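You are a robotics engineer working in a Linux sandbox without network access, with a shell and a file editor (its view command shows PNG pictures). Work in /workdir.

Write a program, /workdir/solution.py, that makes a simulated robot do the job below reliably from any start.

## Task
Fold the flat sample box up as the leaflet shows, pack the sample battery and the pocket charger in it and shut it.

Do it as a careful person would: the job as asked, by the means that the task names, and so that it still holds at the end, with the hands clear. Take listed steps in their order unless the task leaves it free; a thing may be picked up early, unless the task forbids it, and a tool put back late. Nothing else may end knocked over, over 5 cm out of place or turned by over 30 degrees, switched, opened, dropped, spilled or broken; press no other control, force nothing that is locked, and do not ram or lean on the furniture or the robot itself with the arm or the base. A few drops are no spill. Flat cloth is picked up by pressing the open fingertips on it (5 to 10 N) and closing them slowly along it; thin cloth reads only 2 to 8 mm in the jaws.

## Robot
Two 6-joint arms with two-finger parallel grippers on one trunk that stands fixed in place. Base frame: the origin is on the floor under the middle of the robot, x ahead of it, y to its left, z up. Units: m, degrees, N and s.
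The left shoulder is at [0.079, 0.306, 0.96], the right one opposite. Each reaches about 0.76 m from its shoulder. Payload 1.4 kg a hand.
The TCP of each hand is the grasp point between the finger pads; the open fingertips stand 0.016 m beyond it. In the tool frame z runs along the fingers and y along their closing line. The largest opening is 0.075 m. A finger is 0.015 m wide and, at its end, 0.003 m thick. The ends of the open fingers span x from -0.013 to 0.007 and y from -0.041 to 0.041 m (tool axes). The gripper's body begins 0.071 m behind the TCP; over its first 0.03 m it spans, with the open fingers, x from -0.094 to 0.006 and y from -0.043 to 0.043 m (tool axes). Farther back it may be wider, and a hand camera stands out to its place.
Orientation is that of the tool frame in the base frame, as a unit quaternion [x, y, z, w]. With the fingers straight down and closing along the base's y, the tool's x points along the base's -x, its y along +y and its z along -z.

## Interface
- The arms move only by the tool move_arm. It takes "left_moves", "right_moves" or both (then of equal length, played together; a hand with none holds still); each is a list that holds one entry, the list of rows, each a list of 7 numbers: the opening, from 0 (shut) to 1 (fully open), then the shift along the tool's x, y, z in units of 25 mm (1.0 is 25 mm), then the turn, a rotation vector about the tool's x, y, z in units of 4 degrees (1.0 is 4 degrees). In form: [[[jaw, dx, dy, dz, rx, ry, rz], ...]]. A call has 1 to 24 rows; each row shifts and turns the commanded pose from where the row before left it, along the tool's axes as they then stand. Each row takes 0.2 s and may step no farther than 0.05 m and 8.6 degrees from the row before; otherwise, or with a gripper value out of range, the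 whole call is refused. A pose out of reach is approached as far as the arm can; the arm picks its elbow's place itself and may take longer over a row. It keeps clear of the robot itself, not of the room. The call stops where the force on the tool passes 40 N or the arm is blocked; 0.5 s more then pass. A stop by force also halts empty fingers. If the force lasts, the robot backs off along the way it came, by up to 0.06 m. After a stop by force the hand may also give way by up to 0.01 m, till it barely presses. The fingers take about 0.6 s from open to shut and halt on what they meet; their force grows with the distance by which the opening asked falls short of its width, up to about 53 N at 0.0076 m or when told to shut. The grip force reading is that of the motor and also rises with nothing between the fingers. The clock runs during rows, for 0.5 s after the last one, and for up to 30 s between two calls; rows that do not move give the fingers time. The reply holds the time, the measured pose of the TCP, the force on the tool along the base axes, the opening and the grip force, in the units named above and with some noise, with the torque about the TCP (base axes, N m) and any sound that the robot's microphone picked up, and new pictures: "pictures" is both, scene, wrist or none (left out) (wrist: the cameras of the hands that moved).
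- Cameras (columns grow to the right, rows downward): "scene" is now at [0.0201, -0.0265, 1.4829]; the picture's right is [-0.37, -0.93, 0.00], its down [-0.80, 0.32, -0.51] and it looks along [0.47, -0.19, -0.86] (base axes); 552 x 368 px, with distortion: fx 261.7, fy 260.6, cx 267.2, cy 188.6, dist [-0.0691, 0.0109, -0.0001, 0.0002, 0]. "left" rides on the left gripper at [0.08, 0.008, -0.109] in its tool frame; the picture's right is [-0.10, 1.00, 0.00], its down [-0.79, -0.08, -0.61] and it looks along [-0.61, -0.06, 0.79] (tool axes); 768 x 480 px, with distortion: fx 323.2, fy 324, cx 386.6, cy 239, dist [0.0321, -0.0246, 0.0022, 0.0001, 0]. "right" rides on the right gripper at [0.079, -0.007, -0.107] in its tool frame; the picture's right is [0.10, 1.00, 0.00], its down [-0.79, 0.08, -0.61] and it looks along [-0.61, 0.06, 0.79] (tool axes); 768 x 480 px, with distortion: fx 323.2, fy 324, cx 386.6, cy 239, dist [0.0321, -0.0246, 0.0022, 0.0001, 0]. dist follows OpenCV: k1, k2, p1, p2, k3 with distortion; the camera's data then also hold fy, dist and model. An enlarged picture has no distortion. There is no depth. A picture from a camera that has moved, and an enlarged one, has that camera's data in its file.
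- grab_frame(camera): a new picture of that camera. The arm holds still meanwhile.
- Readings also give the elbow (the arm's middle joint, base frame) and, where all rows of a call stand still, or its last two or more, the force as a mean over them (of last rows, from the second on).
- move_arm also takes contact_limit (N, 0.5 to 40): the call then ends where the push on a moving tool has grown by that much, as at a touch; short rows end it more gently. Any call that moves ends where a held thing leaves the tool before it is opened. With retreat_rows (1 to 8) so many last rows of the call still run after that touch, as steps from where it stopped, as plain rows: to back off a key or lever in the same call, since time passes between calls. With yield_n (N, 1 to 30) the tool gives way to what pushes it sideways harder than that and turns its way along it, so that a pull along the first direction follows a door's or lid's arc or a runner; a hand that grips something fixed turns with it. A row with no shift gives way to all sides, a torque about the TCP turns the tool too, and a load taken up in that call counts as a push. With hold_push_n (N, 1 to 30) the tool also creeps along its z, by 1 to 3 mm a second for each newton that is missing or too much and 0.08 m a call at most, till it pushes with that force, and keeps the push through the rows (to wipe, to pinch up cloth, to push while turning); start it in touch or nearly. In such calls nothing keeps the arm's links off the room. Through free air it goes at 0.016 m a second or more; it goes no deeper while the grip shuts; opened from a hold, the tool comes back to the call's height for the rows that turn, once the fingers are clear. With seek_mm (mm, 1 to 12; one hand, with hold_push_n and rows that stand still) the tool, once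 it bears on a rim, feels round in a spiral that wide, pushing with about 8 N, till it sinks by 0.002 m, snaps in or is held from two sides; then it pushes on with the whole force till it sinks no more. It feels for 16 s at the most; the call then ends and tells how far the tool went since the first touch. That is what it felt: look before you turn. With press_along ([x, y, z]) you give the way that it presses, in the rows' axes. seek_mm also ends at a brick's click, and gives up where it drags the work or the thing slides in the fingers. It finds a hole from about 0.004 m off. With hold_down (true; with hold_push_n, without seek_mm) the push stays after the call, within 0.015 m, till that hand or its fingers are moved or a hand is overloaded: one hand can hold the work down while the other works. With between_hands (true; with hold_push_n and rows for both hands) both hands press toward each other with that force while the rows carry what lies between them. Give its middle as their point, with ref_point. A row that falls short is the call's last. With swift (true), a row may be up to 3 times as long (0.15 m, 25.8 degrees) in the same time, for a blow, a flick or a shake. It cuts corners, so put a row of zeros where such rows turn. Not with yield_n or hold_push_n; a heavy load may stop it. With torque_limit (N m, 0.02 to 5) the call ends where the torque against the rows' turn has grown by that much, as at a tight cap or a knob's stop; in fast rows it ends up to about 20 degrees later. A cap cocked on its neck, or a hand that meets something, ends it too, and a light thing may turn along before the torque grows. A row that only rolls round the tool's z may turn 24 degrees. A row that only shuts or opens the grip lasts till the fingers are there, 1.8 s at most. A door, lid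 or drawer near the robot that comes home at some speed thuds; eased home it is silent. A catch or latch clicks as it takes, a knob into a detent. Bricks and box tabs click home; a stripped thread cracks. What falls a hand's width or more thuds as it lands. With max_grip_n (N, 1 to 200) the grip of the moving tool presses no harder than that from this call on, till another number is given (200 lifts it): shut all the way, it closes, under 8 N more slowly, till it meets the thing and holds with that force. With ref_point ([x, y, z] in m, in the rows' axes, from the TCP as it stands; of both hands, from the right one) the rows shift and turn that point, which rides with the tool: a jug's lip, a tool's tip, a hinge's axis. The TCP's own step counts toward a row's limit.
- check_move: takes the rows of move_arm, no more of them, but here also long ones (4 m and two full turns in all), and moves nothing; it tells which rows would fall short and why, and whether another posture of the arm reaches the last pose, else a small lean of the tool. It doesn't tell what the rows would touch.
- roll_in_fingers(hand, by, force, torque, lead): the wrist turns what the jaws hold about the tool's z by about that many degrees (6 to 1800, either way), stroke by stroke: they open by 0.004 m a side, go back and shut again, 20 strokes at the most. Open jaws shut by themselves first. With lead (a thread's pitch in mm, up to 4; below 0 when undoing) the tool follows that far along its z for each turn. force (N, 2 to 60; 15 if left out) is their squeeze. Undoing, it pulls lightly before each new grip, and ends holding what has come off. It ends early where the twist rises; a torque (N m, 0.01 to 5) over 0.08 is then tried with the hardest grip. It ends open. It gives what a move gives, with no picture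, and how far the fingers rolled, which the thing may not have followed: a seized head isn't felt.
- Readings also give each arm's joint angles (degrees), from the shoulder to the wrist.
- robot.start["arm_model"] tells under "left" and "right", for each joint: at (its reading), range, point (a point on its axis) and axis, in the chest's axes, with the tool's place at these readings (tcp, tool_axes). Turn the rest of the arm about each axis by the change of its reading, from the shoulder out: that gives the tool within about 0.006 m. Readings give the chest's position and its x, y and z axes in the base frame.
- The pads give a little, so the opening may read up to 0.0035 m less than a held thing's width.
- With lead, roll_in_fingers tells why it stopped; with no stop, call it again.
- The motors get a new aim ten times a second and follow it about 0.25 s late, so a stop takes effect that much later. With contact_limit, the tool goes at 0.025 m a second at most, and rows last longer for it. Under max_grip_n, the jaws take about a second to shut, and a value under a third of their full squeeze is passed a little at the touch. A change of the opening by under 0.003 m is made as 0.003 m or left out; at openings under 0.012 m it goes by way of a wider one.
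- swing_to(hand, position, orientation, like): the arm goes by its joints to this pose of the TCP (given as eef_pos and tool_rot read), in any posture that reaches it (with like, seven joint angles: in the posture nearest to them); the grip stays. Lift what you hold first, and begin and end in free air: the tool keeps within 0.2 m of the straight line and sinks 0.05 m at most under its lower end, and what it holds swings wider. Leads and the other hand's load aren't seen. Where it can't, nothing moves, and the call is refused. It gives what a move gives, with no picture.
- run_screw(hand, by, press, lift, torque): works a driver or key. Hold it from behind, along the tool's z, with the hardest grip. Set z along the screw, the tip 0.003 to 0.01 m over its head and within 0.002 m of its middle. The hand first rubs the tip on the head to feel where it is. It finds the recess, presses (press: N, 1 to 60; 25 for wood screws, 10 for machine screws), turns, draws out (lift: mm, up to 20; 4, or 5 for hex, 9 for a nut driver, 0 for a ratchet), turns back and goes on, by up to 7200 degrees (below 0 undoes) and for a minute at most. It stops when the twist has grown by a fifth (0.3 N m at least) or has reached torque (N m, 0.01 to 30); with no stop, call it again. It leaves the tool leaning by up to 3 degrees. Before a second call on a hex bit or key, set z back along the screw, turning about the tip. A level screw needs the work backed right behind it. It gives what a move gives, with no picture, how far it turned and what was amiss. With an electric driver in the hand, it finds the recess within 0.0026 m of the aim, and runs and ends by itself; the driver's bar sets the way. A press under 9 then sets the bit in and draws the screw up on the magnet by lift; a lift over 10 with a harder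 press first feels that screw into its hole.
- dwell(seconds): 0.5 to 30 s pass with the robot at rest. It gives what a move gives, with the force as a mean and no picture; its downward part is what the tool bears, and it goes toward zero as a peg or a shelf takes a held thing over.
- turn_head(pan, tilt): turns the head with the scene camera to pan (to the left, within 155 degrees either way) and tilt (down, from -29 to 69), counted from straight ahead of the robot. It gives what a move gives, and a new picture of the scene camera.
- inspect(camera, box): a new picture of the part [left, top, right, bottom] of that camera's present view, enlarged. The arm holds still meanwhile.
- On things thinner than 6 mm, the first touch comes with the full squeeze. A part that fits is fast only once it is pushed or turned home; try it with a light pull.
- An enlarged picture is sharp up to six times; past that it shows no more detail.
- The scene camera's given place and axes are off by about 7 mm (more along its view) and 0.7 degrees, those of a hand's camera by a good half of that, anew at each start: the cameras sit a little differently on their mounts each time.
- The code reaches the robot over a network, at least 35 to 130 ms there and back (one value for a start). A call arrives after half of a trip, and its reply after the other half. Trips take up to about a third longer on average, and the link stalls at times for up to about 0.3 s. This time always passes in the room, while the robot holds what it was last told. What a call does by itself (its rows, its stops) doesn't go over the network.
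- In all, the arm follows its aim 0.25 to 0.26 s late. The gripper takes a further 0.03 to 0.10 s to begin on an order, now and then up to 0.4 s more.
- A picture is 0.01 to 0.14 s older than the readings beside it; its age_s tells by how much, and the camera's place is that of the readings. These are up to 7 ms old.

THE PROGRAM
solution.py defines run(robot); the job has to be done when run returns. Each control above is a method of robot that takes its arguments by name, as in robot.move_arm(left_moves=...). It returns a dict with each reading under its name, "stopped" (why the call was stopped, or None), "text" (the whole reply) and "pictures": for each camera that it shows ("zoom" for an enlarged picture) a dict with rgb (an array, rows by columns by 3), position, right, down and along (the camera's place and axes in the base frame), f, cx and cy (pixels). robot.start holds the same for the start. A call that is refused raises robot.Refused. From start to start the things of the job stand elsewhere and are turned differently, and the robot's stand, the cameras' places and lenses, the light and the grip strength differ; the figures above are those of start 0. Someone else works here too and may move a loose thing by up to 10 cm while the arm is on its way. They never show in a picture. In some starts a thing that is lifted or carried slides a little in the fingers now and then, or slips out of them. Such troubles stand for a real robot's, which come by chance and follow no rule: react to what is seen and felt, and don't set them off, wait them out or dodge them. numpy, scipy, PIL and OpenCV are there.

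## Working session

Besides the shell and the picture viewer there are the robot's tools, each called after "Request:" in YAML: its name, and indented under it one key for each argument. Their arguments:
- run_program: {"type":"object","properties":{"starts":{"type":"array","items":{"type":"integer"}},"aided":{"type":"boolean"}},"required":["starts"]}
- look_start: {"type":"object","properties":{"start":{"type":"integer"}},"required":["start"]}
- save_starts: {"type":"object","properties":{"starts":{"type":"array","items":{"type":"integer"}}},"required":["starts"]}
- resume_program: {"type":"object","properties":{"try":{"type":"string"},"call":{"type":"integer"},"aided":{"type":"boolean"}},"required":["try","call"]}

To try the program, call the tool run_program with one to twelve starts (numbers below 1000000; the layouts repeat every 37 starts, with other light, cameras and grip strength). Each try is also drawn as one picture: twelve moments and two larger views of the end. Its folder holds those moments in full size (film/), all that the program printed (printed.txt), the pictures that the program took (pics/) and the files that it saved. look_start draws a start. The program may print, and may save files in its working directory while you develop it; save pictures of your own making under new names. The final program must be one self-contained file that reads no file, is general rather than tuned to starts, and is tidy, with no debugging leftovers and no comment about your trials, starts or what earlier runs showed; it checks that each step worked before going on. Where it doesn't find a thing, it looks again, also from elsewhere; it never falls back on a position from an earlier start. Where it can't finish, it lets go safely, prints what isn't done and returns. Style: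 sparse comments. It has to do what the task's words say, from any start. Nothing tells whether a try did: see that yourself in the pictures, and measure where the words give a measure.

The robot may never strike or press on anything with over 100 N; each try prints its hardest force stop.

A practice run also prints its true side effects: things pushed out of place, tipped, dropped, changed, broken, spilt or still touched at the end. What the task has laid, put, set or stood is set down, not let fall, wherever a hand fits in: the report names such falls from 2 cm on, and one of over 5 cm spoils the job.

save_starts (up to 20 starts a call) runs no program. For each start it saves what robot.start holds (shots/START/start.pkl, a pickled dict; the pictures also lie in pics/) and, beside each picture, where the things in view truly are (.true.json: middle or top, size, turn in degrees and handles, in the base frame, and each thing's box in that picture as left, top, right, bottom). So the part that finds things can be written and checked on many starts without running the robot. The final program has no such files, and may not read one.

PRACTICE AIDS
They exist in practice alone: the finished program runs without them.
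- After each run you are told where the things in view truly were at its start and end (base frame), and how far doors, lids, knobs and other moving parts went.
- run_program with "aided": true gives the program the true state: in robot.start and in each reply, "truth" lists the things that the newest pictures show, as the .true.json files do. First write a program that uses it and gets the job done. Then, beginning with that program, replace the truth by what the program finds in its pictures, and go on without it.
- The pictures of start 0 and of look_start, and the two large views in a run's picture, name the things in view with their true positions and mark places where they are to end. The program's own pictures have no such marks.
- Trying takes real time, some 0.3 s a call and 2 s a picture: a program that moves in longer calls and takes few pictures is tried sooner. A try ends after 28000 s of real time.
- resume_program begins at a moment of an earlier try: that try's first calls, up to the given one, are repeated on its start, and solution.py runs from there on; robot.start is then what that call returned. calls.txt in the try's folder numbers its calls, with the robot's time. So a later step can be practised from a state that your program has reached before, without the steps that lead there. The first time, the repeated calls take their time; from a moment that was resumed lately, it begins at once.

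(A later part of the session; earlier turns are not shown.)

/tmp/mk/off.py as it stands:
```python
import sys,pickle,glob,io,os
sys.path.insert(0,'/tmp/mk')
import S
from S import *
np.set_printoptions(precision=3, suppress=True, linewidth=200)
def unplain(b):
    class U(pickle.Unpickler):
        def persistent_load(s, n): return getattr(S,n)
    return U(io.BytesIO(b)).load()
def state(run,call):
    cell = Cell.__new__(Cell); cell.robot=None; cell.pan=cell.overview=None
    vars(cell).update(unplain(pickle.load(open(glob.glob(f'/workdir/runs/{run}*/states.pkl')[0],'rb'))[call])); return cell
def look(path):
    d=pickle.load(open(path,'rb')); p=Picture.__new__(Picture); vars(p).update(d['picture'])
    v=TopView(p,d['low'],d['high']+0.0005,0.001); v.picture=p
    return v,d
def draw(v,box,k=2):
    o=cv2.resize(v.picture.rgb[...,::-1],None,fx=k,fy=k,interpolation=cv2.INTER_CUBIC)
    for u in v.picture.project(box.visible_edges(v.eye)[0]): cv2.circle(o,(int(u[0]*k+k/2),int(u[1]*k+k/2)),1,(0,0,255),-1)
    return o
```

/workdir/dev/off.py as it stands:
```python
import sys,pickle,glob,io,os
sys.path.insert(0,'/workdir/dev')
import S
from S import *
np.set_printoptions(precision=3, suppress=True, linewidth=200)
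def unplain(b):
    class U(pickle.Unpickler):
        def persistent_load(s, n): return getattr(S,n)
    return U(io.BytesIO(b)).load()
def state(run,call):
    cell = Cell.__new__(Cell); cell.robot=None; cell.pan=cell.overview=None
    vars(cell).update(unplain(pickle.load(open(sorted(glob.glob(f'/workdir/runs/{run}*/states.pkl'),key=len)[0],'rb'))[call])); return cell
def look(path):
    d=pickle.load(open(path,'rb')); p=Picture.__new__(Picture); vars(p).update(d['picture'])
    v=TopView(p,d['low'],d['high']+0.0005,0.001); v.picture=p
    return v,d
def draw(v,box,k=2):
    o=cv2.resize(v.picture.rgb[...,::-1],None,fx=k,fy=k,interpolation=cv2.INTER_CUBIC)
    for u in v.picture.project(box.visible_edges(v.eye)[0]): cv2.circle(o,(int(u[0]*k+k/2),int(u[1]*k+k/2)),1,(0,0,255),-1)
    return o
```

```bash
cd /workdir && cat src/e_cell.py
```

```text
WHOLE_TABLE = (0.1, -0.7), (0.9, 0.7)


class Cell(Rig):
    """The rig with its cameras, and what it knows of the box, the items and the table."""

    def __init__(self, robot):
        super().__init__(robot)
        self.box = self.table = self.pan = self.overview = None
        self.items = [Item('battery', (0.085, 0.05, 0.017), True, -0.034),
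                      Item('charger', (0.068, 0.044, 0.018), False, 0.036)]
        self.head_error = ZERO, np.eye(3)
        self.pressed = set()  # the creases that have been bent all the way and held there

    def placed_items(self, but=None):
        return [item.in_berth(self.box) if item.packed else item for item in self.items
                if item.place is not None and not (but and but.name == item.name)]

    def obstacles(self, but=None):
        if self.table is None:
            return super().obstacles()
        clouds = [thing.cloud() for thing in [self.box] + self.placed_items(but)]
        return np.concatenate(clouds + [self.table.wall])

    def face(self, pan):
        if pan != self.pan:
            reply = self.call('turn_head', pan=pan, tilt=60)
            self.pan, self.overview = pan, Picture(reply['pictures']['scene'], self.arms)

    def head_picture(self, low, high):
        """An enlarged picture of that part of the table."""
        corners = self.overview.project(
            np.array([(x, y, TABLE) for x, y in itertools.product(*zip(low, high))]))
        size = self.overview.size
        half = size / 2 * np.clip((np.ptp(corners, axis=0) / size).max(), 0.17, 1)
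        middle = np.clip((corners.min(0) + corners.max(0)) / 2, half, size - half)
        frame = np.r_[middle - half, middle + half].round().astype(int).tolist()
        reply = self.call('inspect', camera='scene', box=frame)
        picture = Picture(reply['pictures']['zoom'], self.arms)
        (shift, turn), axes = self.head_error, picture.axes
        return picture.moved(axes @ shift, axes @ turn @ axes.T)

    def hand_picture(self, arm):
        picture = Picture(self.call('grab_frame', camera=arm.name)['pictures'][arm.name], self.arms)
        if arm.jaw == 1 and (mount := picture.mount_error(arm)) is not None:
            arm.mounts += [mount] if np.abs(mount).max() < 0.015 else []
        tip, R = arm.real()
        turn = R @ arm.R.T
        position = tip - R @ (TIP + arm.mount()) + turn @ (picture.position - arm.p)
        return picture.moved(position - picture.position, turn)

    def view(self, low, high, scale, arm=None):
        picture = self.hand_picture(arm) if arm else self.head_picture(low, high)
        return TopView(picture, low, high, scale)

    def lookouts(self):
        """Brings one camera after the other to bear on the table; None stands for the head's."""
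        for pan in (0, 25, -25):
            self.face(pan)
            yield None
        for arm in self.arms:
            self.travel({arm: Pose(vec(0.33, 0.24 * arm.side, 0.99), tool(-20 * arm.side), 0)})
            yield arm
            self.park()

    def around_box(self):
        corners = np.array([self.box.at('floor', x, y)
                            for x in (-0.17, 0.17) for y in (-0.22, 0.33)])
        return corners.min(0)[:2] - [0, 0.02], corners.max(0)[:2] + [0.07, 0.02]

    def box_view(self):
        self.face(0)
        view = self.view(*self.around_box(), 0.001)
        view.card[view.covered(self.placed_items(), 0.012) & (view.card < 0)] = 0
        return view

    def feel_card(self, arm):
        if arm.width < 0.0009:
            raise Hitch('the card is not between the fingers')

    def see(self, group=()):
        """Measures the box anew; the creases in the group may have any angle by now."""
        loose = {parent for name in group for parent in lineage(name)}
        if self.clicks >= 2:
            self.box = self.box.bent(TRAY, 90, 81, 98, 90, 90, 90, 90)
            loose, group = loose - set(TRAY), [name for name in group if name not in TRAY]
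        elif group == FRONT:
            loose |= set(TRAY)
        lookouts = self.lookouts()
        while True:
            view = self.box_view()
            box = view.fit(self.box, loose, group)
            if view.agreement(box, view.card) > 0.78:
                roll = box['wall top'] + box['inner wall']
                top = min(0.6 * roll, 81)
                self.box = box.bent(FRONT[1:], top, roll - top)
                return
            if (arm := next(lookouts, False)) is False:
                raise Hitch('the box is not to be seen')
            view = self.view(*WHOLE_TABLE, 0.004, arm)
            yaws = self.box.place[2] + np.arange(-48, 49, 6)
            self.box = view.settle(view.locate(self.box, view.card, yaws, 0.34), view.card)
            self.park()

    def spot(self, item, arm=None, radius=0.1):
        """The item as a close look near its supposed place shows it, or None."""
        view = self.view(item.place[:2] - radius, item.place[:2] + radius, 0.0015, arm)
        evidence = view.looks_like(item, self.box)
        item = view.settle(view.locate(item, evidence, range(0, 180, 10), 0.08), evidence)
        return item if view.shows(item, evidence) else None

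    def find(self, item):
        self.face(0)
        guess, item.place = item.moved(item.place), None
        if guess.place is not None and guess.near(found := self.spot(guess), 0.03):
            item.place = found.place
            return
        for arm in self.lookouts():
            view = self.view(*WHOLE_TABLE, 0.004, arm)
            evidence = view.looks_like(item, self.box)
            for _ in range(3):
                guess = view.locate(item.moved(vec(0.45, 0, 0)), evidence, range(0, 180, 15), 0.08)
                if guess.near(found := self.spot(guess, arm), 0.03):
                    item.place = found.place
                    return
                evidence[np.linalg.norm(view.grid - guess.place[:2], axis=2) < 0.06] = -1
        raise Hitch(f'the {item.name} is not to be seen')

    def survey(self):
        """Finds the blank, the items and the table. A lid lying to the right mirrors the world."""
        for arm in self.lookouts():
            view = self.view(*WHOLE_TABLE, 0.004, arm)
            box = view.locate(Box((0.42, 0, 0)), view.card, range(-180, 180, 6), 0.34)
            self.box = view.settle(box, view.card)
            if view.agreement(self.box, view.card) > 0.7:
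                break
        else:
            raise Hitch('the flat box is not to be seen')
        x, y, yaw = self.box.place
        if abs(yaw) > 90:
            self.left, self.right, self.pan = self.right, self.left, None
            self.box = Box((x, -y, wrap(180 - yaw)))
            for arm in self.arms:
                arm.mirror()
        self.park()
        self.head_error = ZERO, np.eye(3)
        self.see()
        picture = self.head_picture(*self.around_box())
        if fit := picture.align(self.box, (8, 5, 4, 3, 3, 3)):
            self.head_error = ((fit[0].position - picture.position) @ picture.axes,
                               picture.axes.T @ fit[0].axes)
        for item in self.items:
            self.find(item)
        self.face(0)
        self.table = Table(self.view(*WHOLE_TABLE, 0.004), [self.box] + self.items)

    def approach(self, goals):
        """Brings the hands up to the box, and checks that it still lies where it was seen."""
        self.travel(goals)
        view = self.box_view()
        box = view.refine(self.box, [], 2)
        if (np.abs(box.place - self.box.place) > (0.008, 0.008, 4)).any():
            raise Hitch('the box has moved')

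    def sight(self, arm, pose):
        """Learns the arm's error from its camera's picture of the flat blank."""
        self.approach({arm: pose})
        picture, (tip, R) = self.hand_picture(arm), arm.real()
        view = TopView(picture, *self.around_box(), 0.004)
        seen = view.settle(self.box, view.card)
        turn = self.box.B @ seen.B.T
        eye = self.box.at('floor', 0, 0) + turn @ (picture.position - seen.at('floor', 0, 0))
        guess = picture.moved(eye - picture.position, turn)
        if fit := guess.align(self.box, (30, 20, 12, 8, 5, 4, 3, 3)):
            turn = fit[0].axes @ picture.axes.T
            lever, J = turn @ (tip - picture.position), np.eye(6)
            J[:3, 3:] = cross(np.eye(3), lever).T
            noise = 0.16 * J @ np.linalg.inv(fit[1] + 1e-3 * np.eye(6)) @ J.T
            arm.learn(fit[0].position + lever, turn @ R, noise)

    def calibrate(self, count):
        spots = (((-0.05, 0.14, 0.08), -30, 0), ((-0.08, 0.04, 0.08), -75, 30),
                 ((0.06, 0.03, 0.06), -60, 15), ((-0.06, 0.09, 0.05), 0, 20),
                 ((-0.02, 0.11, 0.05), -100, 15), ((-0.02, 0.08, 0.09), -45, 10))
        for arm in self.arms:
            for offset, azimuth, tilt in spots[arm.sightings:] + spots[:arm.sightings]:
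                if arm.sightings < count:
                    tip = self.box.at('floor', 0, 0.04) + vec(*offset) * [1, arm.side, 1]
                    tip[0] = np.clip(tip[0], 0.3, min(0.46, self.table.wall[:, 0].min() - 0.11))
                    poses = [Pose(point, tool(azimuth * arm.side, tilt), 1)
                             for point in np.linspace(tip, (0.35, 0.2 * arm.side, tip[2]), 12)]
                    self.sight(arm, roomy(poses, lambda pose: leeway(self, {arm: [pose]})))
            self.park()


class Rehearsal:
    """Stands in for the cell, to tell the least room that an action has with the box at a place."""
    other = Rig.other

    def __init__(self, cell, place, action):
        self.left, self.right, self.table, self.clicks = cell.left, cell.right, cell.table, 0
        self.box, self.joints, self.jaws, self.bodies = cell.box.moved(place), {}, {}, {}
        self.swept, self.pressed = [self.box.cloud()], set()
        self.rooms = [gap(self.swept[0], self.table.wall) - 0.012,
                      place[0] - self.table.edge - 0.05]
        action(self)
        self.least = min(self.rooms)

    def wait(self, *_):
        pass

    feel_card = expect = wait

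    def approach(self, goals):
        self.go({arm: [pose] for arm, pose in goals.items()})

    def go(self, ways, **_):
        for poses in itertools.zip_longest(*ways.values()):
            for arm, pose in zip(ways, poses):
                if pose:
                    self.take(arm, pose)
            if len(self.bodies) == 2:
                self.rooms.append(arms_gap(*self.bodies.values()) + 0.004)

    def track(self, ways, *_):
        self.go(ways)
        return dict.fromkeys(ways, ZERO)

    def take(self, arm, pose):
        q, miss = arm.solve(pose.tip, pose.R, self.joints.get(arm))
        self.joints[arm], command = q, arm.loaded(q, pose)
        self.jaws[arm] = self.jaws.get(arm, 0) if pose.jaw is None else pose.jaw
        true, believed = self.bodies[arm] = arm.body(q, self.jaws[arm], command)
        self.swept.append(true[SOLID][true[SOLID, 2] - true[SOLID, 3] < TABLE + 0.03])
        self.rooms += [arm.slack(q, command) - miss, trunk_gap(believed) - 0.018,
                       gap(true[SOLID], self.table.wall)]
        x, _, z = pose.tip + pose.R @ pose.at - (self.table.edge, 0, TABLE)
        if pose.force[2] < -5:
            self.rooms.append(x + (0.03 if z > 0.02 else -0.004))
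        elif pose.force[2] < 0 and z < 0.005:
            self.rooms.append(abs(x + 0.004) - 0.014)


def leeway(cell, ways):
    """The least room that the arms have along these ways."""
    rehearsal = Rehearsal(cell, cell.box.place, lambda stand_in: stand_in.go(ways))
    return min(rehearsal.rooms[2:])


def roomy(options, space, enough=0.015):
    """The first option that leaves space enough, or else the one that leaves most."""
    tried = []
    for option in options:
        tried.append((space(option), option))
        if tried[-1][0] >= enough:
            break
    return max(tried, key=lambda pair: pair[0])[1]
```

```bash
cd /workdir && cat src/c_box.py; sed -n 1,40p src/d_sight.py; cat dev/inject.py
```

```text
Panel = collections.namedtuple('Panel', 'parent hinge axis outline')
CARD = 0.0015  # half the card's thickness
FRONT = ('front wall', 'wall top', 'inner wall')
BACK = ('back wall', 'lid', 'flap')
WINGS = ('far wing', 'near wing')
TRAY = FRONT + ('far side', 'near side', 'far front ear', 'near front ear')
WALLS = TRAY + ('far back ear', 'near back ear')


def part(kind, sx):
    return ('far ' if sx > 0 else 'near ') + kind


def lineage(name):
    return [name] + lineage(PANELS[name].parent) if name != 'floor' else []


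def cut_panels():
    """The flat blank about the middle of its floor: x to the far side, y to the lid."""
    panels = {}

    def add(name, parent, outward, corners):
        outline = np.c_[cv2.convexHull(np.float32(corners))[:, 0], np.zeros(len(corners))] / 1e3
        hinge = outward * (outline @ outward).min()
        panels[name] = Panel(parent, hinge, cross(outward, Z), outline)

    for name, parent, (y0, y1), (x0, x1) in (
            ('floor', None, (-66.5, 66.5), (86.5, 86.5)),
            ('front wall', 'floor', (-66.5, -124.7), (88, 88)),
            ('wall top', 'front wall', (-124.7, -131.6), (86.5, 86.5)),
            ('inner wall', 'wall top', (-131.6, -189.2), (83.7, 81.2)),
            ('back wall', 'floor', (66.5, 124.4), (86.3, 86.3)),
            ('lid', 'back wall', (124.4, 247.5), (82.4, 82.4)),
            ('flap', 'lid', (247.5, 297.8), (76.8, 65.4))):
        add(name, parent, Y * np.sign(y1), [(x0, y0), (x1, y1), (-x1, y1), (-x0, y0)])
    side = np.array([(86.5, -63.3), (144.5, -63.3), (144.5, 63.3), (86.5, 63.3)])
    ear = np.array([(90, 63.3), (142.8, 63.3), (142.8, 104), (133, 124), (90, 124)])
    wing = np.array([(82, 132), (91.5, 133.5), (103, 142), (115.5, 158), (131, 185), (131, 222),
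                     (82, 241)])
    for sx in (1, -1):
        add(part('side', sx), 'floor', X * sx, side * [sx, 1])
        add(part('front ear', sx), part('side', sx), -Y, ear * [sx, -1])
        add(part('back ear', sx), part('side', sx), Y, ear * [sx, 1])
        add(part('wing', sx), 'lid', X * sx, wing * [sx, 1])
    return panels


def edge_samples(outline, step, trim):
    """Points along an anticlockwise outline, their outward normals and the lengths they cover."""
    samples = []
    for a, b in zip(outline, np.roll(outline, -1, 0)):
        length = np.linalg.norm(b - a)
        if length > 0.009:
            count, along = max(2, int(length / step)), (b - a) / length
            samples += [(a + along * u, cross(along, Z), length / count)
                        for u in np.linspace(trim, length - trim, count)]
    return [np.array(column) for column in zip(*samples)]


def area_samples(outline, step=0.016):
    low, high = outline.min(0), outline.max(0)
    xs, ys = (np.linspace(a, b, int((b - a) / step) + 2) for a, b in zip(low[:2], high[:2]))
    polygon = np.float32(outline[:, :2])
    return np.array([(x, y, 0) for x in xs for y in ys
                     if cv2.pointPolygonTest(polygon, (x, y), True) > -0.003])


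PANELS = cut_panels()
EDGES = {name: edge_samples(panel.outline, 0.009, 0.004) for name, panel in PANELS.items()}
AREAS = {name: area_samples(panel.outline) for name, panel in PANELS.items()}
HALF_OUTLINE = np.array([
    (32, -189.2), (34, -192.4), (62, -192.4), (64, -189.2), (81.2, -189.2), (83.7, -131.6),
    (88, -126.5), (90, -124), (133, -124), (142.8, -104), (142.8, -64.3), (144.5, -64.3),
    (144.5, 64.3), (142.8, 64.3), (142.8, 104), (133, 124), (90, 124), (86.3, 125.6), (82.4, 132),
    (91.5, 133.5), (103, 142), (115.5, 158), (131, 185), (131, 222), (82.4, 241), (82.4, 248.7),
    (76.8, 248.7), (65.4, 297.8)]) @ np.eye(3)[:2] / 1e3
OUTLINE = edge_samples(np.r_[HALF_OUTLINE, HALF_OUTLINE[::-1] * [-1, 1, 1]], 0.004, 0.003)


class Box:
    """The box at a place (x, y, yaw) with its creases at given angles."""

    def __init__(self, place, angles=()):
        self.place, self.B = np.array(place, float), rot(Z, place[2])
        self.angles = {**dict.fromkeys(PANELS, 0.0), **dict(angles)}
        self.frames = {None: (self.B, vec(*place[:2], TABLE + CARD))}

    def __getitem__(self, name):
        return self.angles[name]

    def moved(self, place):
        return Box(place, self.angles)

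    def bent(self, names, *angles):
        names = [names] if isinstance(names, str) else names
        return Box(self.place, {**self.angles, **dict(zip(names, angles))})

    def bend_to(self, other):
        return sum(abs(other[name] - self[name]) for name in PANELS)

    def frame(self, name):
        if name not in self.frames:
            panel = PANELS[name]
            R, origin = self.frame(panel.parent)
            S = R @ rot(panel.axis, self[name]) if self[name] else R
            self.frames[name] = S, origin + (R - S) @ panel.hinge
        return self.frames[name]

    def axes(self, name):
        return self.frame(name)[0].T

    def put(self, name, points):
        R, origin = self.frame(name)
        return origin + points @ R.T

    def at(self, name, x, y, z=0):
        return self.put(name, vec(x, y, z))

    def local(self, points):
        return (points - self.at('floor', 0, 0)) @ self.B

    def cloud(self, names=PANELS):
        points = np.concatenate([self.put(name, AREAS[name]) for name in names])
        return np.c_[points, np.zeros(len(points))]

    def solids(self, names=PANELS):
        outlines = {name: PANELS[name].outline for name in names}
        return [self.put(name, np.r_[outline + CARD * Z, outline - CARD * Z])
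                for name, outline in outlines.items()]

    def visible_edges(self, eye):
        """Points on the panels' edges that no other panel hides, with a step along each edge."""
        points = np.concatenate([self.put(name, EDGES[name][0]) for name in PANELS])
        steps = np.concatenate([cross(Z, normal) * length[:, None] @ self.axes(name)
                                for name, (_, normal, length) in EDGES.items()])
        seen = np.ones(len(points), bool)
        for name, (rim, normal, _) in EDGES.items():
            R, origin = self.frame(name)
            local, viewer = (points - origin) @ R, (eye - origin) @ R
            behind = np.flatnonzero(local[:, 2] * np.sign(viewer[2]) < -0.002)
            local = local[behind]
            hits = local + (viewer - local) * local[:, 2:] / (local[:, 2:] - viewer[2])
            seen[behind[(hits @ normal.T < (rim * normal).sum(1)).all(1)]] = False
        return points[seen], steps[seen]


class Item:
    """A thing to pack: its size (length, width, height), and its place along the box's x."""

    def __init__(self, name, size, blue, berth):
        self.name, self.size, self.blue, self.berth = name, vec(*size), blue, berth
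        self.place, self.packed = None, False

    def moved(self, place):
        item = copy.copy(self)
        item.place = place
        return item

    def near(self, other, distance):
        return other is not None and np.linalg.norm((other.place - self.place)[:2]) < distance

    def in_berth(self, box):
        return self.moved(vec(*box.at('floor', self.berth, 0.004)[:2], box.place[2] + 90))

    def put(self, fractions):
        fractions = np.array(list(fractions))
        return vec(*self.place[:2], TABLE) + fractions * self.size @ rot(Z, self.place[2]).T

    def top(self):
        return self.put([(0, 0, 1)])[0]

    def solids(self):
        return [self.put(itertools.product((-0.5, 0.5), (-0.5, 0.5), (0, 1)))]

    def cloud(self):
        points = self.put(itertools.product(np.linspace(-0.5, 0.5, 5), (-0.5, 0, 0.5), [1]))
        return np.c_[points, np.zeros(len(points))]
APEX = vec(0.0059, 0, 0.0144)  # where the fingertips' outline peaks in a hand camera's picture


class Picture:
    def __init__(self, data, arms):
        flip = arms[0].flip
        self.rgb, self.position = data['rgb'], data['position'] * flip
        self.axes = (np.array([data[key] for key in ('right', 'down', 'along')]) * flip).T
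        self.f, self.centre = vec(data['f'], data.get('fy', data['f'])), vec(data['cx'], data['cy'])
        self.dist = np.array(data.get('dist', [0] * 5), float)
        self.size = np.array(self.rgb.shape[1::-1])
        self.clear = np.ones(self.rgb.shape[:2], np.uint8)
        for arm in arms:
            self.hide(arm.outline())

    def hide(self, balls):
        for (x, y, z), radius in zip((balls[:, :3] - self.position) @ self.axes, balls[:, 3]):
            if z > radius + 0.04 and np.hypot(x, y) < 2.5 * z:
                radius = (radius + min(0.016, 0.08 * z)) * np.linalg.norm([x, y, z]) / z ** 2
                centre = self.centre + self.f * vec(x, y) / z
                cv2.circle(self.clear, centre.astype(int).tolist(), int(radius * self.f[0]), 0, -1)

    def moved(self, shift, turn):
        picture = copy.copy(self)
        picture.position, picture.axes = self.position + shift, turn @ self.axes
        return picture

    def project(self, points):
        local = (points - self.position) @ self.axes
        x, y = np.moveaxis(local[..., :2] / np.maximum(local[..., 2:], 1e-3), -1, 0)
        k1, k2, p1, p2, _ = self.dist
        r = np.minimum(x * x + y * y, 3)
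        k = 1 + k1 * r + k2 * r * r
        return self.centre + self.f * np.stack([x * k + 2 * p1 * x * y + p2 * (r + 2 * x * x),
                                                y * k + 2 * p2 * x * y + p1 * (r + 2 * y * y)], -1)

    def ray(self, pixel):
        distorted = ((pixel - self.centre) / self.f)[None, None]
        return self.axes @ np.r_[cv2.undistortPoints(distorted, np.eye(3), self.dist)[0, 0], 1]

import sys as _sys
class Inj: r = np.random.default_rng(); drops = {'battery': 2, 'charger': 2}; stage = None; rate = 0.0; item = None; left = 4
def cut(arm, way, u):
    pts = [Pose(*arm.real(arm.aim))] + way
    d = np.cumsum([0] + [np.linalg.norm(b.tip - a.tip) + .05 * np.linalg.norm(logm(a.R.T @ b.R)) + 1e-4 for a, b in zip(pts, pts[1:])])
    k = int(np.searchsorted(d, u * d[-1])); a, b = pts[k - 1], pts[k]; f = (u * d[-1] - d[k - 1]) / (d[k] - d[k - 1])
    return way[:k - 1] + [Pose(a.tip + f * (b.tip - a.tip), a.R @ expm(f * logm(a.R.T @ b.R)), 0)]
@patch(globals(), 'carry_in')
def _(old, cell, item):
    Inj.item = item.name; Inj.stage = Inj.r.choice(3, p=(.1, .2, .7)) if Inj.drops[item.name] else None
    old(cell, item)
@patch(Rig, 'go')
def _(old, s, ways, **k):
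    names = [f.name for f in traceback.extract_stack()]
    if 'let_go' in names or 'act' not in names: return old(s, ways, **k)
    arm = next(iter(ways))
    if arm.laden() and Inj.stage is not None:
        Inj.stage -= 1
        if Inj.stage < 0:
            Inj.stage = None; Inj.drops[Inj.item] -= 1
            way = cut(arm, ways[arm], Inj.r.uniform(.05, 1)); old(s, {arm: way}, **k)
            old(s, {arm: [way[-1].but(jaw=arm.width / OPENING + .12)] * 3}); log('DROP', Inj.item, s.box.local(arm.real()[0]))
            raise Hitch('injected drop')
    elif Inj.left and 'carry_in' not in names and 'travel' not in names and Inj.r.random() < Inj.rate:
        Inj.left -= 1; n = max(map(len, ways.values())); i = int(Inj.r.integers(1, n + 1))
        old(s, {a: w[:i] for a, w in ways.items()}, **k); log('ABORT', i, n)
        raise Hitch('injected abort')
    old(s, ways, **k)
```

```bash
cd /workdir && ls runs/086_start152 | head -20; ls runs/086_start152/pics | tail -20; dev/lg 086_start152 588 630 | cut -c1-220 | head -60
```

```text
calls.txt
film
film.png
log.txt
look0007.pkl
look0028.pkl
look0043.pkl
look0058.pkl
look0081.pkl
look0102.pkl
look0115.pkl
look0130.pkl
look0143.pkl
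look0163.pkl
look0176.pkl
look0187.pkl
look0201.pkl
look0212.pkl
look0226.pkl
look0246.pkl
728_left.json
728_left.png
729_left.json
729_left.png
730_left.json
730_left.png
731_left.json
731_left.png
734_right.json
734_right.png
735_right.json
735_right.png
736_right.json
736_right.png
737_right.json
737_right.png
741_scene.json
741_scene.png
742_zoom.json
742_zoom.png

   [588 1326s] DROP charger [ 0.036 -0.068  0.077]
   [588 1326s] HITCH ('injected drop',) carry_in:1919 > 0.402 -0.055 12 err(-1,8,0.1) TRAY BE+~92 BE-~85 bk~25 lid=14 flap=63 W+=90 W-=90
[595 1335s] ===== packing the charger
   [621 1351s] HITCH ('the charger is not to be seen',) find:1093 < arrange:1826 < act:2045 < attempt:2023 > 0.402 -0.055 12 err(-1,8,0.1) TRAY BE+~92 BE-~85 bk~25 lid=14 flap=63 W+=90 W-=90
[625 1354s] ===== packing the charger
```

```bash
cd /workdir && cat dev/pc; cat dev/offpic.py; cat dev/hook.py
```

```text
#!/usr/bin/env python3
"""dev/pc RUN call...: sheet of the pictures taken at these calls"""
import sys,glob,os,re
sys.path.insert(0,'/workdir/dev')
from sheet import sheet
d=glob.glob(f'/workdir/runs/{sys.argv[1]}')[0]
calls=[int(l.split()[0]) for l in open(d+'/calls.txt') if re.search('inspect|grab_frame|turn_head',l)]
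pics=sorted((f for f in glob.glob(d+'/pics/*.png') if not os.path.basename(f).startswith('000')),key=lambda f:int(os.path.basename(f).split('_')[0]))
assert len(calls)==len(pics),(len(calls),len(pics))
m=dict(zip(calls,pics)); fs=[m[int(c)] for c in sys.argv[2:] if int(c) in m]; print([os.path.basename(f) for f in fs])
if not os.environ.get('N'): sheet(fs,min(3,len(fs)),w=int(os.environ.get('W',420)))
from off import *
import json
from PIL import Image
class A:
    def __init__(s,m): s.flip=vec(1,m,1)
    def outline(s): return np.zeros((0,4))
def pic(path,m):
    d=json.load(open(path+'.json')); d=d.get('camera',d); d={k:(np.array(v) if isinstance(v,list) else v) for k,v in d.items()}
    d['rgb']=np.array(Image.open(path+'.png').convert('RGB')); return Picture(d,[A(m)])
def view(path,m,box):
    c=Cell.__new__(Cell); c.box=box; p=pic(path,m); v=TopView(p,*c.around_box(),0.001); v.picture=p; return v
def show(b): return f'{b.place} '+' '.join(f'{k}={b[k]:.0f}' for k in BACK+('far wing','near wing'))
import pickle, glob, time, traceback, os
np.set_printoptions(precision=3, suppress=True, linewidth=200)
class Dev:
    spent = collections.Counter(); n = 0; t = 0; truth = {}; states = {}; looks = []; trace = False; stop = None; shots = False; cams = (); out = open('log.txt', 'w')
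def log(*a):
    print(f'[{Dev.n} {Dev.t:.0f}s]', *a, file=Dev.out, flush=True)
def true_box(cell):
    t = Dev.truth.get('flat sample box')
    if not t: return None
    m = cell.arms[0].flip[1]; far, near = ('right', 'left') if m > 0 else ('left', 'right')
    ang = {k: np.nan for k in PANELS if k != 'floor'}
    for n, v in Dev.truth.items():
        k = n[16:].replace('lid wing', 'wing').replace('lid flap', 'flap').replace(far, 'far').replace(near, 'near')
        if n.startswith('flat sample box') and k in PANELS and 'now' in v: ang[k] = v['now']
    return Box((t['centre'][0], t['centre'][1] * m, t['yaw'] if m > 0 else wrap(180 - t['yaw'])), ang)
def short(n): return ''.join(w[0] for w in n.split()) if ' ' in n else n
ORDER = [part('side', 1), part('side', -1), part('front ear', 1), part('front ear', -1), *FRONT, part('back ear', 1), part('back ear', -1), *BACK, part('wing', 1), part('wing', -1)]
SH = dict(zip(ORDER, 'S+ S- FE+ FE- fr top in BE+ BE- bk lid flap W+ W-'.split()))
def tell(cell, est=True):
    t, b = true_box(cell), cell.box
    if t is None: return f'est {b.place} ' + ' '.join(f'{SH[k]}{b[k]:.0f}' for k in ORDER if abs(b[k]) > 1.5)
    d = b.place - t.place; tilt = Dev.truth['flat sample box'].get('tilt')
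    return (f'box {t.place[0]:.3f} {t.place[1]:.3f} {t.place[2]:.0f} err({d[0]*1e3:.0f},{d[1]*1e3:.0f},{wrap(d[2]):.1f})' + (f' TILT{tilt}' if tilt else '') + ' '
        + ' '.join(f'{SH[k]}~{b[k]:.0f}' if np.isnan(t[k]) else f'{SH[k]}={t[k]:.0f}' + (f'(est {b[k]:.0f})' if est and abs(b[k] - t[k]) > 4 else '') for k in ORDER if abs(t[k]) > 1.5 or abs(b[k]) * est > 1.5))
def patch(owner, name):
    def deco(f):
        old = owner[name] if isinstance(owner, dict) else getattr(owner, name)
        new = lambda *a, **k: f(old, *a, **k)
        owner.__setitem__(name, new) if isinstance(owner, dict) else setattr(owner, name, new)
    return deco
@patch(Rig, 'call')
def _(old, s, control, **k):
    Dev.n += 1
    t0 = time.time(); r = old(s, control, **k); Dev.spent[control] += time.time() - t0; Dev.t = r.get('t', Dev.t)
    if r.get('pictures') or control == 'start':
        for t in r.get('truth', []): Dev.truth[t['name']] = t
    if control == 'move_arm':
        for n in [n for n in Dev.truth if n.startswith('flat sample box ')]: del Dev.truth[n]
    if r.get('heard'): log('heard', r['heard'])
    if r.get('stopped'): log('STOPPED', r['stopped'], '|', r['text'][:300].replace('\n', ' '))
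    return r
@patch(Rig, 'go')
def _(old, s, ways, **k):
    import sys
    who = sys._getframe(2).f_code.co_name; who = sys._getframe(3).f_code.co_name if who == 'track' else who
    if Dev.trace and who not in ('travel', 'let_go') and (Dev.trace is True or who in Dev.trace):
        n = max(map(len, ways.values())); each = Dev.shots
        for i in range(0, n, each or n):
            old(s, {a: (w + w[-1:] * n)[:n][i:i + (each or n)] for a, w in ways.items()}, **k)
            s.head_picture(*s.around_box())
            for a in Dev.cams: s.call('grab_frame', camera=getattr(s, a).name)
            t = true_box(s) or s.box; txt = ''
            for a, w in ways.items():
                p = w[min(len(w), i + (each or n)) - 1]; tip, R = a.real()
                txt += f" {'L' if a is s.left else 'R'}{((tip + R @ p.at - t.at('floor', 0, 0)) @ t.B * 1e3).round().astype(int)}d{((tip + R @ p.at - p.tip - p.R @ p.at) @ t.B * 1e3).round().astype(int)}F{(a.felt(p.at) @ t.B).round().astype(int)}w{a.width*1e3:.1f}"
            log('   ', who, min(n, i + (each or n)), txt, '|', tell(s, False))
    else: old(s, ways, **k)
@patch(Cell, 'see')
def _(old, s, *groups):
    t0 = time.time(); before = s.box
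    try: old(s, *groups)
    finally: log('see', tell(s), f'{time.time()-t0:.0f}s')
@patch(TopView, 'fit')
def _(old, s, box, loose, group):
    b = old(s, box, loose, group); a = s.agreement(b, s.card)
    if a < 0.88: log('agreement %.2f' % a)
    t = true_box(Dev.cell)
    pickle.dump(dict(picture=Dev.picture.__dict__, low=s.low, high=s.grid[-1, -1], before=(box.place, box.angles), loose=loose, groups=[group] if group else [], after=(b.place, b.angles), truth=t and (t.place, t.angles)), open(f'look{Dev.n:04d}.pkl', 'wb'))
    return b
@patch(TopView, '__init__')
def _(old, s, picture, *a):
    Dev.picture = picture; old(s, picture, *a)
@patch(Cell, 'find')
def _(old, s, item):
    old(s, item); t = Dev.truth.get({'battery': 'sample battery', 'charger': 'pocket charger'}[item.name]); m = s.arms[0].flip[1]
    e = t and (item.place - (t['centre'][0], t['centre'][1] * m, (t['yaw'] + 90) * m))
    if t is None or Dev.truth.get('last' + item.name) != t['centre'] or abs(e[:2]).max() > 0.02:
        log('find', item.name, item.place, t and f"err({e[0]*1e3:.0f},{e[1]*1e3:.0f},{wrap(e[2], 180):.0f}) z{t['centre'][2]} tilt{t['tilt']}")
    if t: Dev.truth['last' + item.name] = t['centre']
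@patch(Arm, 'learn')
def _(old, s, tip, R, noise):
    p, S = s.real(); n = s.sightings; old(s, tip, R, noise)
    log('learn', s.name, ((tip - p) * 1e3).round(1), np.degrees(logm(R @ S.T)).round(1), 'mount', (np.median(s.mounts or [ZERO], 0) * 1e3).round(1), len(s.mounts), '' if s.sightings > n else 'REJECTED')
@patch(Hitch, '__init__')
def _(old, s, *a):
    log('HITCH', a, ' < '.join(f'{f.name}:{f.lineno}' for f in traceback.extract_stack()[-3:-10:-1] if f.name not in ('<lambda>', '_')))
@patch(globals(), 'attempt')
def _(old, cell, action):
    Dev.cell = cell
    if cell.table is not None and getattr(action, '__name__', '') == 'act':
        keep = {k: v for k, v in vars(cell).items() if k not in ('robot', 'overview', 'pan')}
        Dev.states[Dev.n] = plain(keep); pickle.dump(Dev.states, open('states.pkl', 'wb'))
        step = next(c.cell_contents for c in action.__closure__ if isinstance(c.cell_contents, Step))
        log('=====', step.name)
        if Dev.stop and Dev.stop(step): raise Finished
    old(cell, action)
class Finished(Exception): pass
def plain(v):
    import io
    class P(pickle.Pickler):
        def persistent_id(s, o): return o.__name__ if isinstance(o, type) and o.__name__ in globals() and globals()[o.__name__] is o else None
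        def reducer_override(s, o):
            if type(o).__name__ in ('Arm', 'Box', 'Item', 'Table'): return object.__new__, (type(o),), dict(vars(o))
            return NotImplemented
    f = io.BytesIO(); P(f).dump(v); return f.getvalue()
def unplain(b):
    import io
    class U(pickle.Unpickler):
        def persistent_load(s, n): return globals()[n]
    return U(io.BytesIO(b)).load()
for _n in ('slide_item', 'move_box', 'nudge', 'carry_in'):
    @patch(globals(), _n)
    def _(old, cell, *a, _n=_n):
        log(_n, *[getattr(x, 'name', x) for x in a]); old(cell, *a)
def revive(robot, number, call):
    cell = Cell.__new__(Cell); cell.robot = robot; cell.pan = cell.overview = None
    vars(cell).update(unplain(pickle.load(open(glob.glob(f'/workdir/runs/{number:03d}_*/states.pkl' if isinstance(number, int) else f'/workdir/runs/{number}/states.pkl')[0], 'rb'))[call]))
    cell.pressed = cell.pressed if isinstance(cell.pressed, set) else {w for w in WINGS if cell.box[w] > 80}; Dev.n = call; Dev.cell = cell
    return cell
RESUME = None
real_run = run
def run(robot):
    t0 = time.time()
    try:
        if RESUME:
            cell = revive(robot, *RESUME)
            for i in cell.items: vars(i).setdefault('packed', False)
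            if cell.box['far wing'] > 45: globals()['plan'] = lambda c, p=plan: p(c)[5:]
            print(work(cell))
        else: real_run(robot)
    except Finished: pass
    except Exception: log(traceback.format_exc()); print(traceback.format_exc()[-600:])
    log('END', f'{time.time()-t0:.0f}s real', {k: round(v) for k, v in Dev.spent.items()}); print('END', tell(Dev.cell), Dev.n, 'calls')
```

```bash
cd /workdir && sed -n 594,625p runs/086_start152/calls.txt | cut -c1-110; W=420 dev/pc 086_start152 595 596 597 598 599 600 601 602 603 604 605 606
```

```text
594 1334.6 s move_arm
595 1334.7 s inspect
596 1335.0 s inspect
597 1335.2 s inspect
598 1335.4 s inspect
599 1335.5 s inspect
600 1337.0 s turn_head
601 1337.1 s inspect
602 1337.3 s inspect
603 1337.5 s inspect
604 1337.7 s inspect
605 1339.5 s turn_head
606 1339.6 s inspect
607 1339.7 s inspect
608 1339.9 s inspect
609 1340.1 s inspect
610 1342.4 s move_arm
611 1342.5 s grab_frame
612 1342.7 s grab_frame
613 1342.9 s grab_frame
614 1343.1 s grab_frame
615 1345.4 s move_arm
616 1347.7 s move_arm
617 1347.8 s grab_frame
618 1347.9 s grab_frame
619 1348.1 s grab_frame
620 1348.3 s grab_frame
621 1350.6 s move_arm
622 1351.5 s swing_to
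623 1352.3 s swing_to
624 1353.7 s turn_head
625 1353.8 s inspect
['652_zoom.png', '653_zoom.png', '654_zoom.png', '655_zoom.png', '656_zoom.png', '657_scene.png', '658_zoom.png', '659_zoom.png', '660_zoom.png', '661_zoom.png', '662_scene.png', '663_zoom.png']
```

View /workdir/pics/s.png

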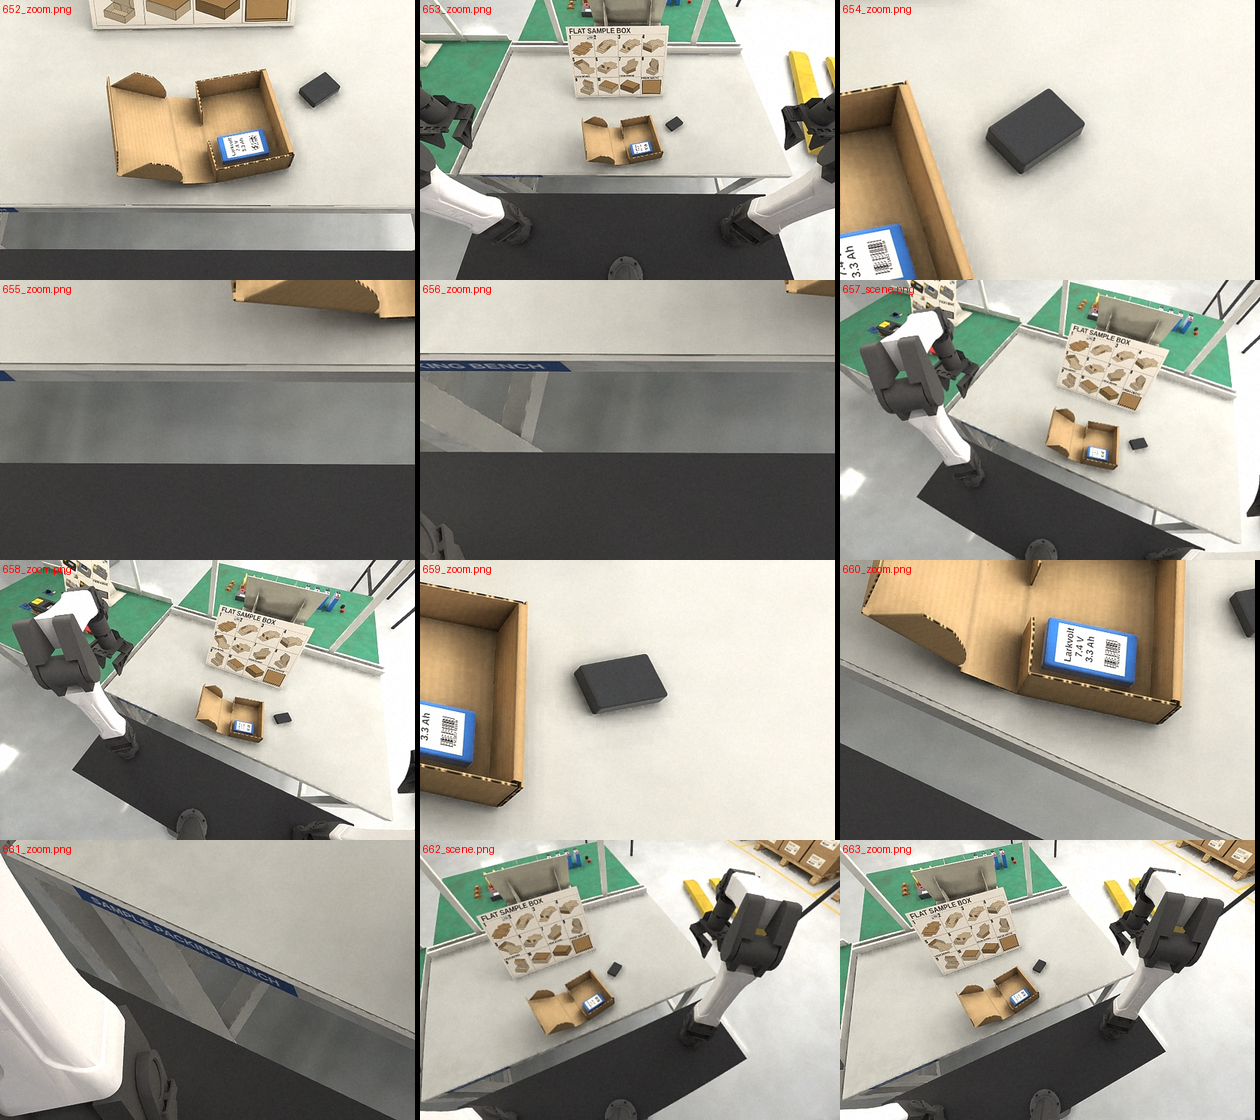

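```bash
cd /workdir && dev/lg 086_start162 477 545 | cut -c1-200; sed -n 494,545p runs/086_start162/calls.txt | cut -c1-60 | tr '\n' ';'; W=420 dev/pc 086_start162 495 496 497 498 499 500 501 502 542 543 544 545
```

```text
 > 0.433 -0.038 -63 err(1,-10,0.5) TRAY BE bk~18 lid~27 flap~52 W+~89 W-~90
[477 1138s] ===== packing the battery
   [479 1138s] find battery [ 0.446  0.236 29.625] err(2,-10,-0) z0.748 tilt0
   [480 1138s] carry_in battery
   [488 1153s] DROP battery [-0.061  0.005  0.078]
   [488 1153s] HITCH ('injected drop',) carry_in:1919 > 0.433 -0.038 -63 err(2,-9,0.5) TRAY BE bk~18 lid~27 flap~52 W+~89 W-~90
[495 1163s] ===== packing the battery
   [502 1165s] find battery [ 0.435  0.019 23.75 ] err(19,5,72) z0.768 tilt90
   [504 1167s] move_box [ 0.4   -0.048  0.   ] > 0.401 -0.039 -1 err(1,-8,0.6) TRAY BE bk~18 lid=17(est 27) flap=61(est 52) W+~89 W-=90
   [538 1204s] HITCH ('the battery is not to be seen',) find:1093 < arrange:1826 < act:2045 < attempt:2023 > 0.401 -0.039 -1 err(1,-8,0.4) TRAY BE bk~18 lid=17(est 27) flap=61(est 52) W+~89 W-=90
[542 1207s] ===== packing the battery

494 1162.9 s move_arm;495 1163.0 s inspect;496 1163.2 s inspect;497 1163.4 s inspect;498 1163.6 s inspect;499 1163.8 s inspect;500 1165.2 s turn_head;501 1165.3 s inspect;502 1165.5 s inspect;503 1166.9 s turn_head;504 1167.0 s inspect;505 1173.9 s move_arm;506 1174.0 s inspect;507 1177.6 s move_arm;508 1182.1 s move_arm;509 1184.5 s move_arm;510 1188.4 s move_arm;511 1188.5 s inspect;512 1188.8 s inspect;513 1188.9 s inspect;514 1189.0 s inspect;515 1189.1 s inspect;516 1189.3 s inspect;517 1190.7 s turn_head;518 1190.8 s inspect;519 1190.9 s inspect;520 1191.2 s inspect;521 1191.4 s inspect;522 1193.1 s turn_head;523 1193.2 s inspect;524 1193.3 s inspect;525 1193.4 s inspect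;526 1193.6 s inspect;527 1195.9 s move_arm;528 1195.9 s grab_frame;529 1196.0 s grab_frame;530 1196.2 s grab_frame;531 1196.4 s grab_frame;532 1198.8 s move_arm;533 1201.0 s move_arm;534 1201.1 s grab_frame;535 1201.2 s grab_frame;536 1201.4 s grab_frame;537 1201.6 s grab_frame;538 1203.9 s move_arm;539 1204.7 s swing_to;540 1205.4 s swing_to;541 1206.8 s turn_head;542 1206.9 s inspect;543 1207.1 s inspect;544 1207.3 s inspect;545 1207.5 s inspect;['548_zoom.png', '549_zoom.png', '550_zoom.png', '551_zoom.png', '552_zoom.png', '553_scene.png', '554_zoom.png', '555_zoom.png', '595_zoom.png', '596_zoom.png', '597_zoom.png', '598_zoom.png']
```

View /workdir/pics/s.png

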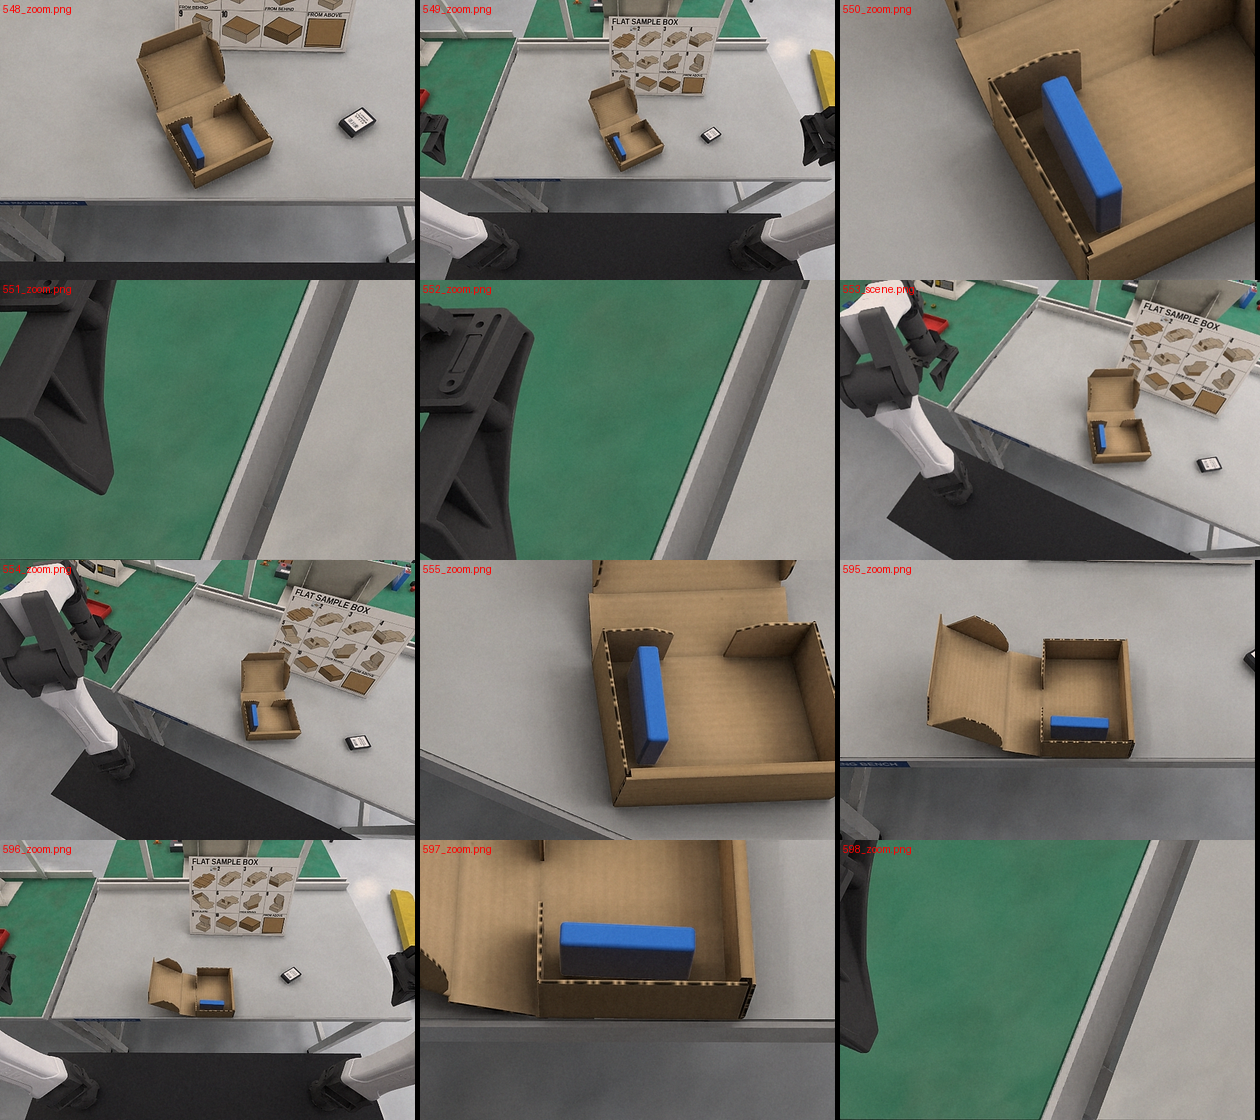

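```bash
cd /workdir && dev/lg 086_start169 400 560 | cut -c1-200 | tail -22
```

```text
 > 0.410 -0.053 20 err(-14,16,-0.6) TRAY BE+~85 BE-~85 bk~32 lid=18 > 0.412 -0.053 19 err(-14,15,-0.3) TRAY BE+~85 BE-~85 bk~32 lid=20 W+=90
[416 922s] ===== the near wing
   [418 922s] move_box [ 0.43  -0.048  7.5  ] > 0.444 -0.063 8 err(-14,16,-0.9) TRAY BE+~85 BE-~85 bk~32 lid=20 W+~90 > 0.443 -0.063 7 err(-14,15,-0.4) TRAY BE+~85 BE-~85 bk~33 lid~20 flap=-5(est 0) W
[442 997s] ===== the flap > 0.444 -0.063 7 err(-13,15,-1.0) TRAY BE+~85 BE-~85 bk~13 lid=20(est 27) flap=63(est 56) W+~90 W-=90
[456 1041s] ===== packing the battery
   [458 1041s] move_box [  0.4    -0.048 -47.5  ] > 0.420 -0.064 -47 err(-14,17,-0.3) TRAY BE+~85 BE-~85 bk~13 lid~27 flap~56 W+~90 W-~90
   [468 1068s] carry_in battery
   [476 1087s] DROP battery [-0.227  0.144  0.031]
   [476 1087s] HITCH ('injected drop',) carry_in:1919 > 0.420 -0.064 -47 err(-14,16,-0.1) TRAY BE+~85 BE-~85 bk~13 lid~27 flap~56 W+~90 W-~90
[483 1095s] ===== packing the battery
   [485 1095s] find battery [ 0.358  0.214 42.25 ] err(-12,15,-2) z0.748 tilt0
   [486 1095s] carry_in battery
   [494 1110s] DROP battery [-0.068  0.006  0.078]
   [494 1110s] HITCH ('injected drop',) carry_in:1919 > 0.420 -0.064 -47 err(-14,17,-0.1) TRAY BE+~85 BE-~85 bk~13 lid~27 flap~56 W+~90 W-~90
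[501 1120s] ===== packing the battery
   [527 1134s] HITCH ('the battery is not to be seen',) find:1093 < arrange:1826 < act:2045 < attempt:2023 > 0.420 -0.064 -47 err(-14,16,0.1) TRAY BE+~85 BE-~85 bk~13 lid~27 flap~56 W+~90 W-~90
[531 1137s] ===== packing the battery
   [557 1152s] HITCH ('the battery is not to be seen',) find:1093 < arrange:1826 < act:2045 < attempt:2023
```

```bash
cd /workdir && W=420 dev/pc 086_start169 501 502 503 507 508 512 513 517 518 523 524
```

```text
['556_zoom.png', '557_zoom.png', '558_zoom.png', '562_zoom.png', '563_zoom.png', '567_zoom.png', '568_zoom.png', '572_left.png', '573_left.png', '578_right.png', '579_right.png']
```

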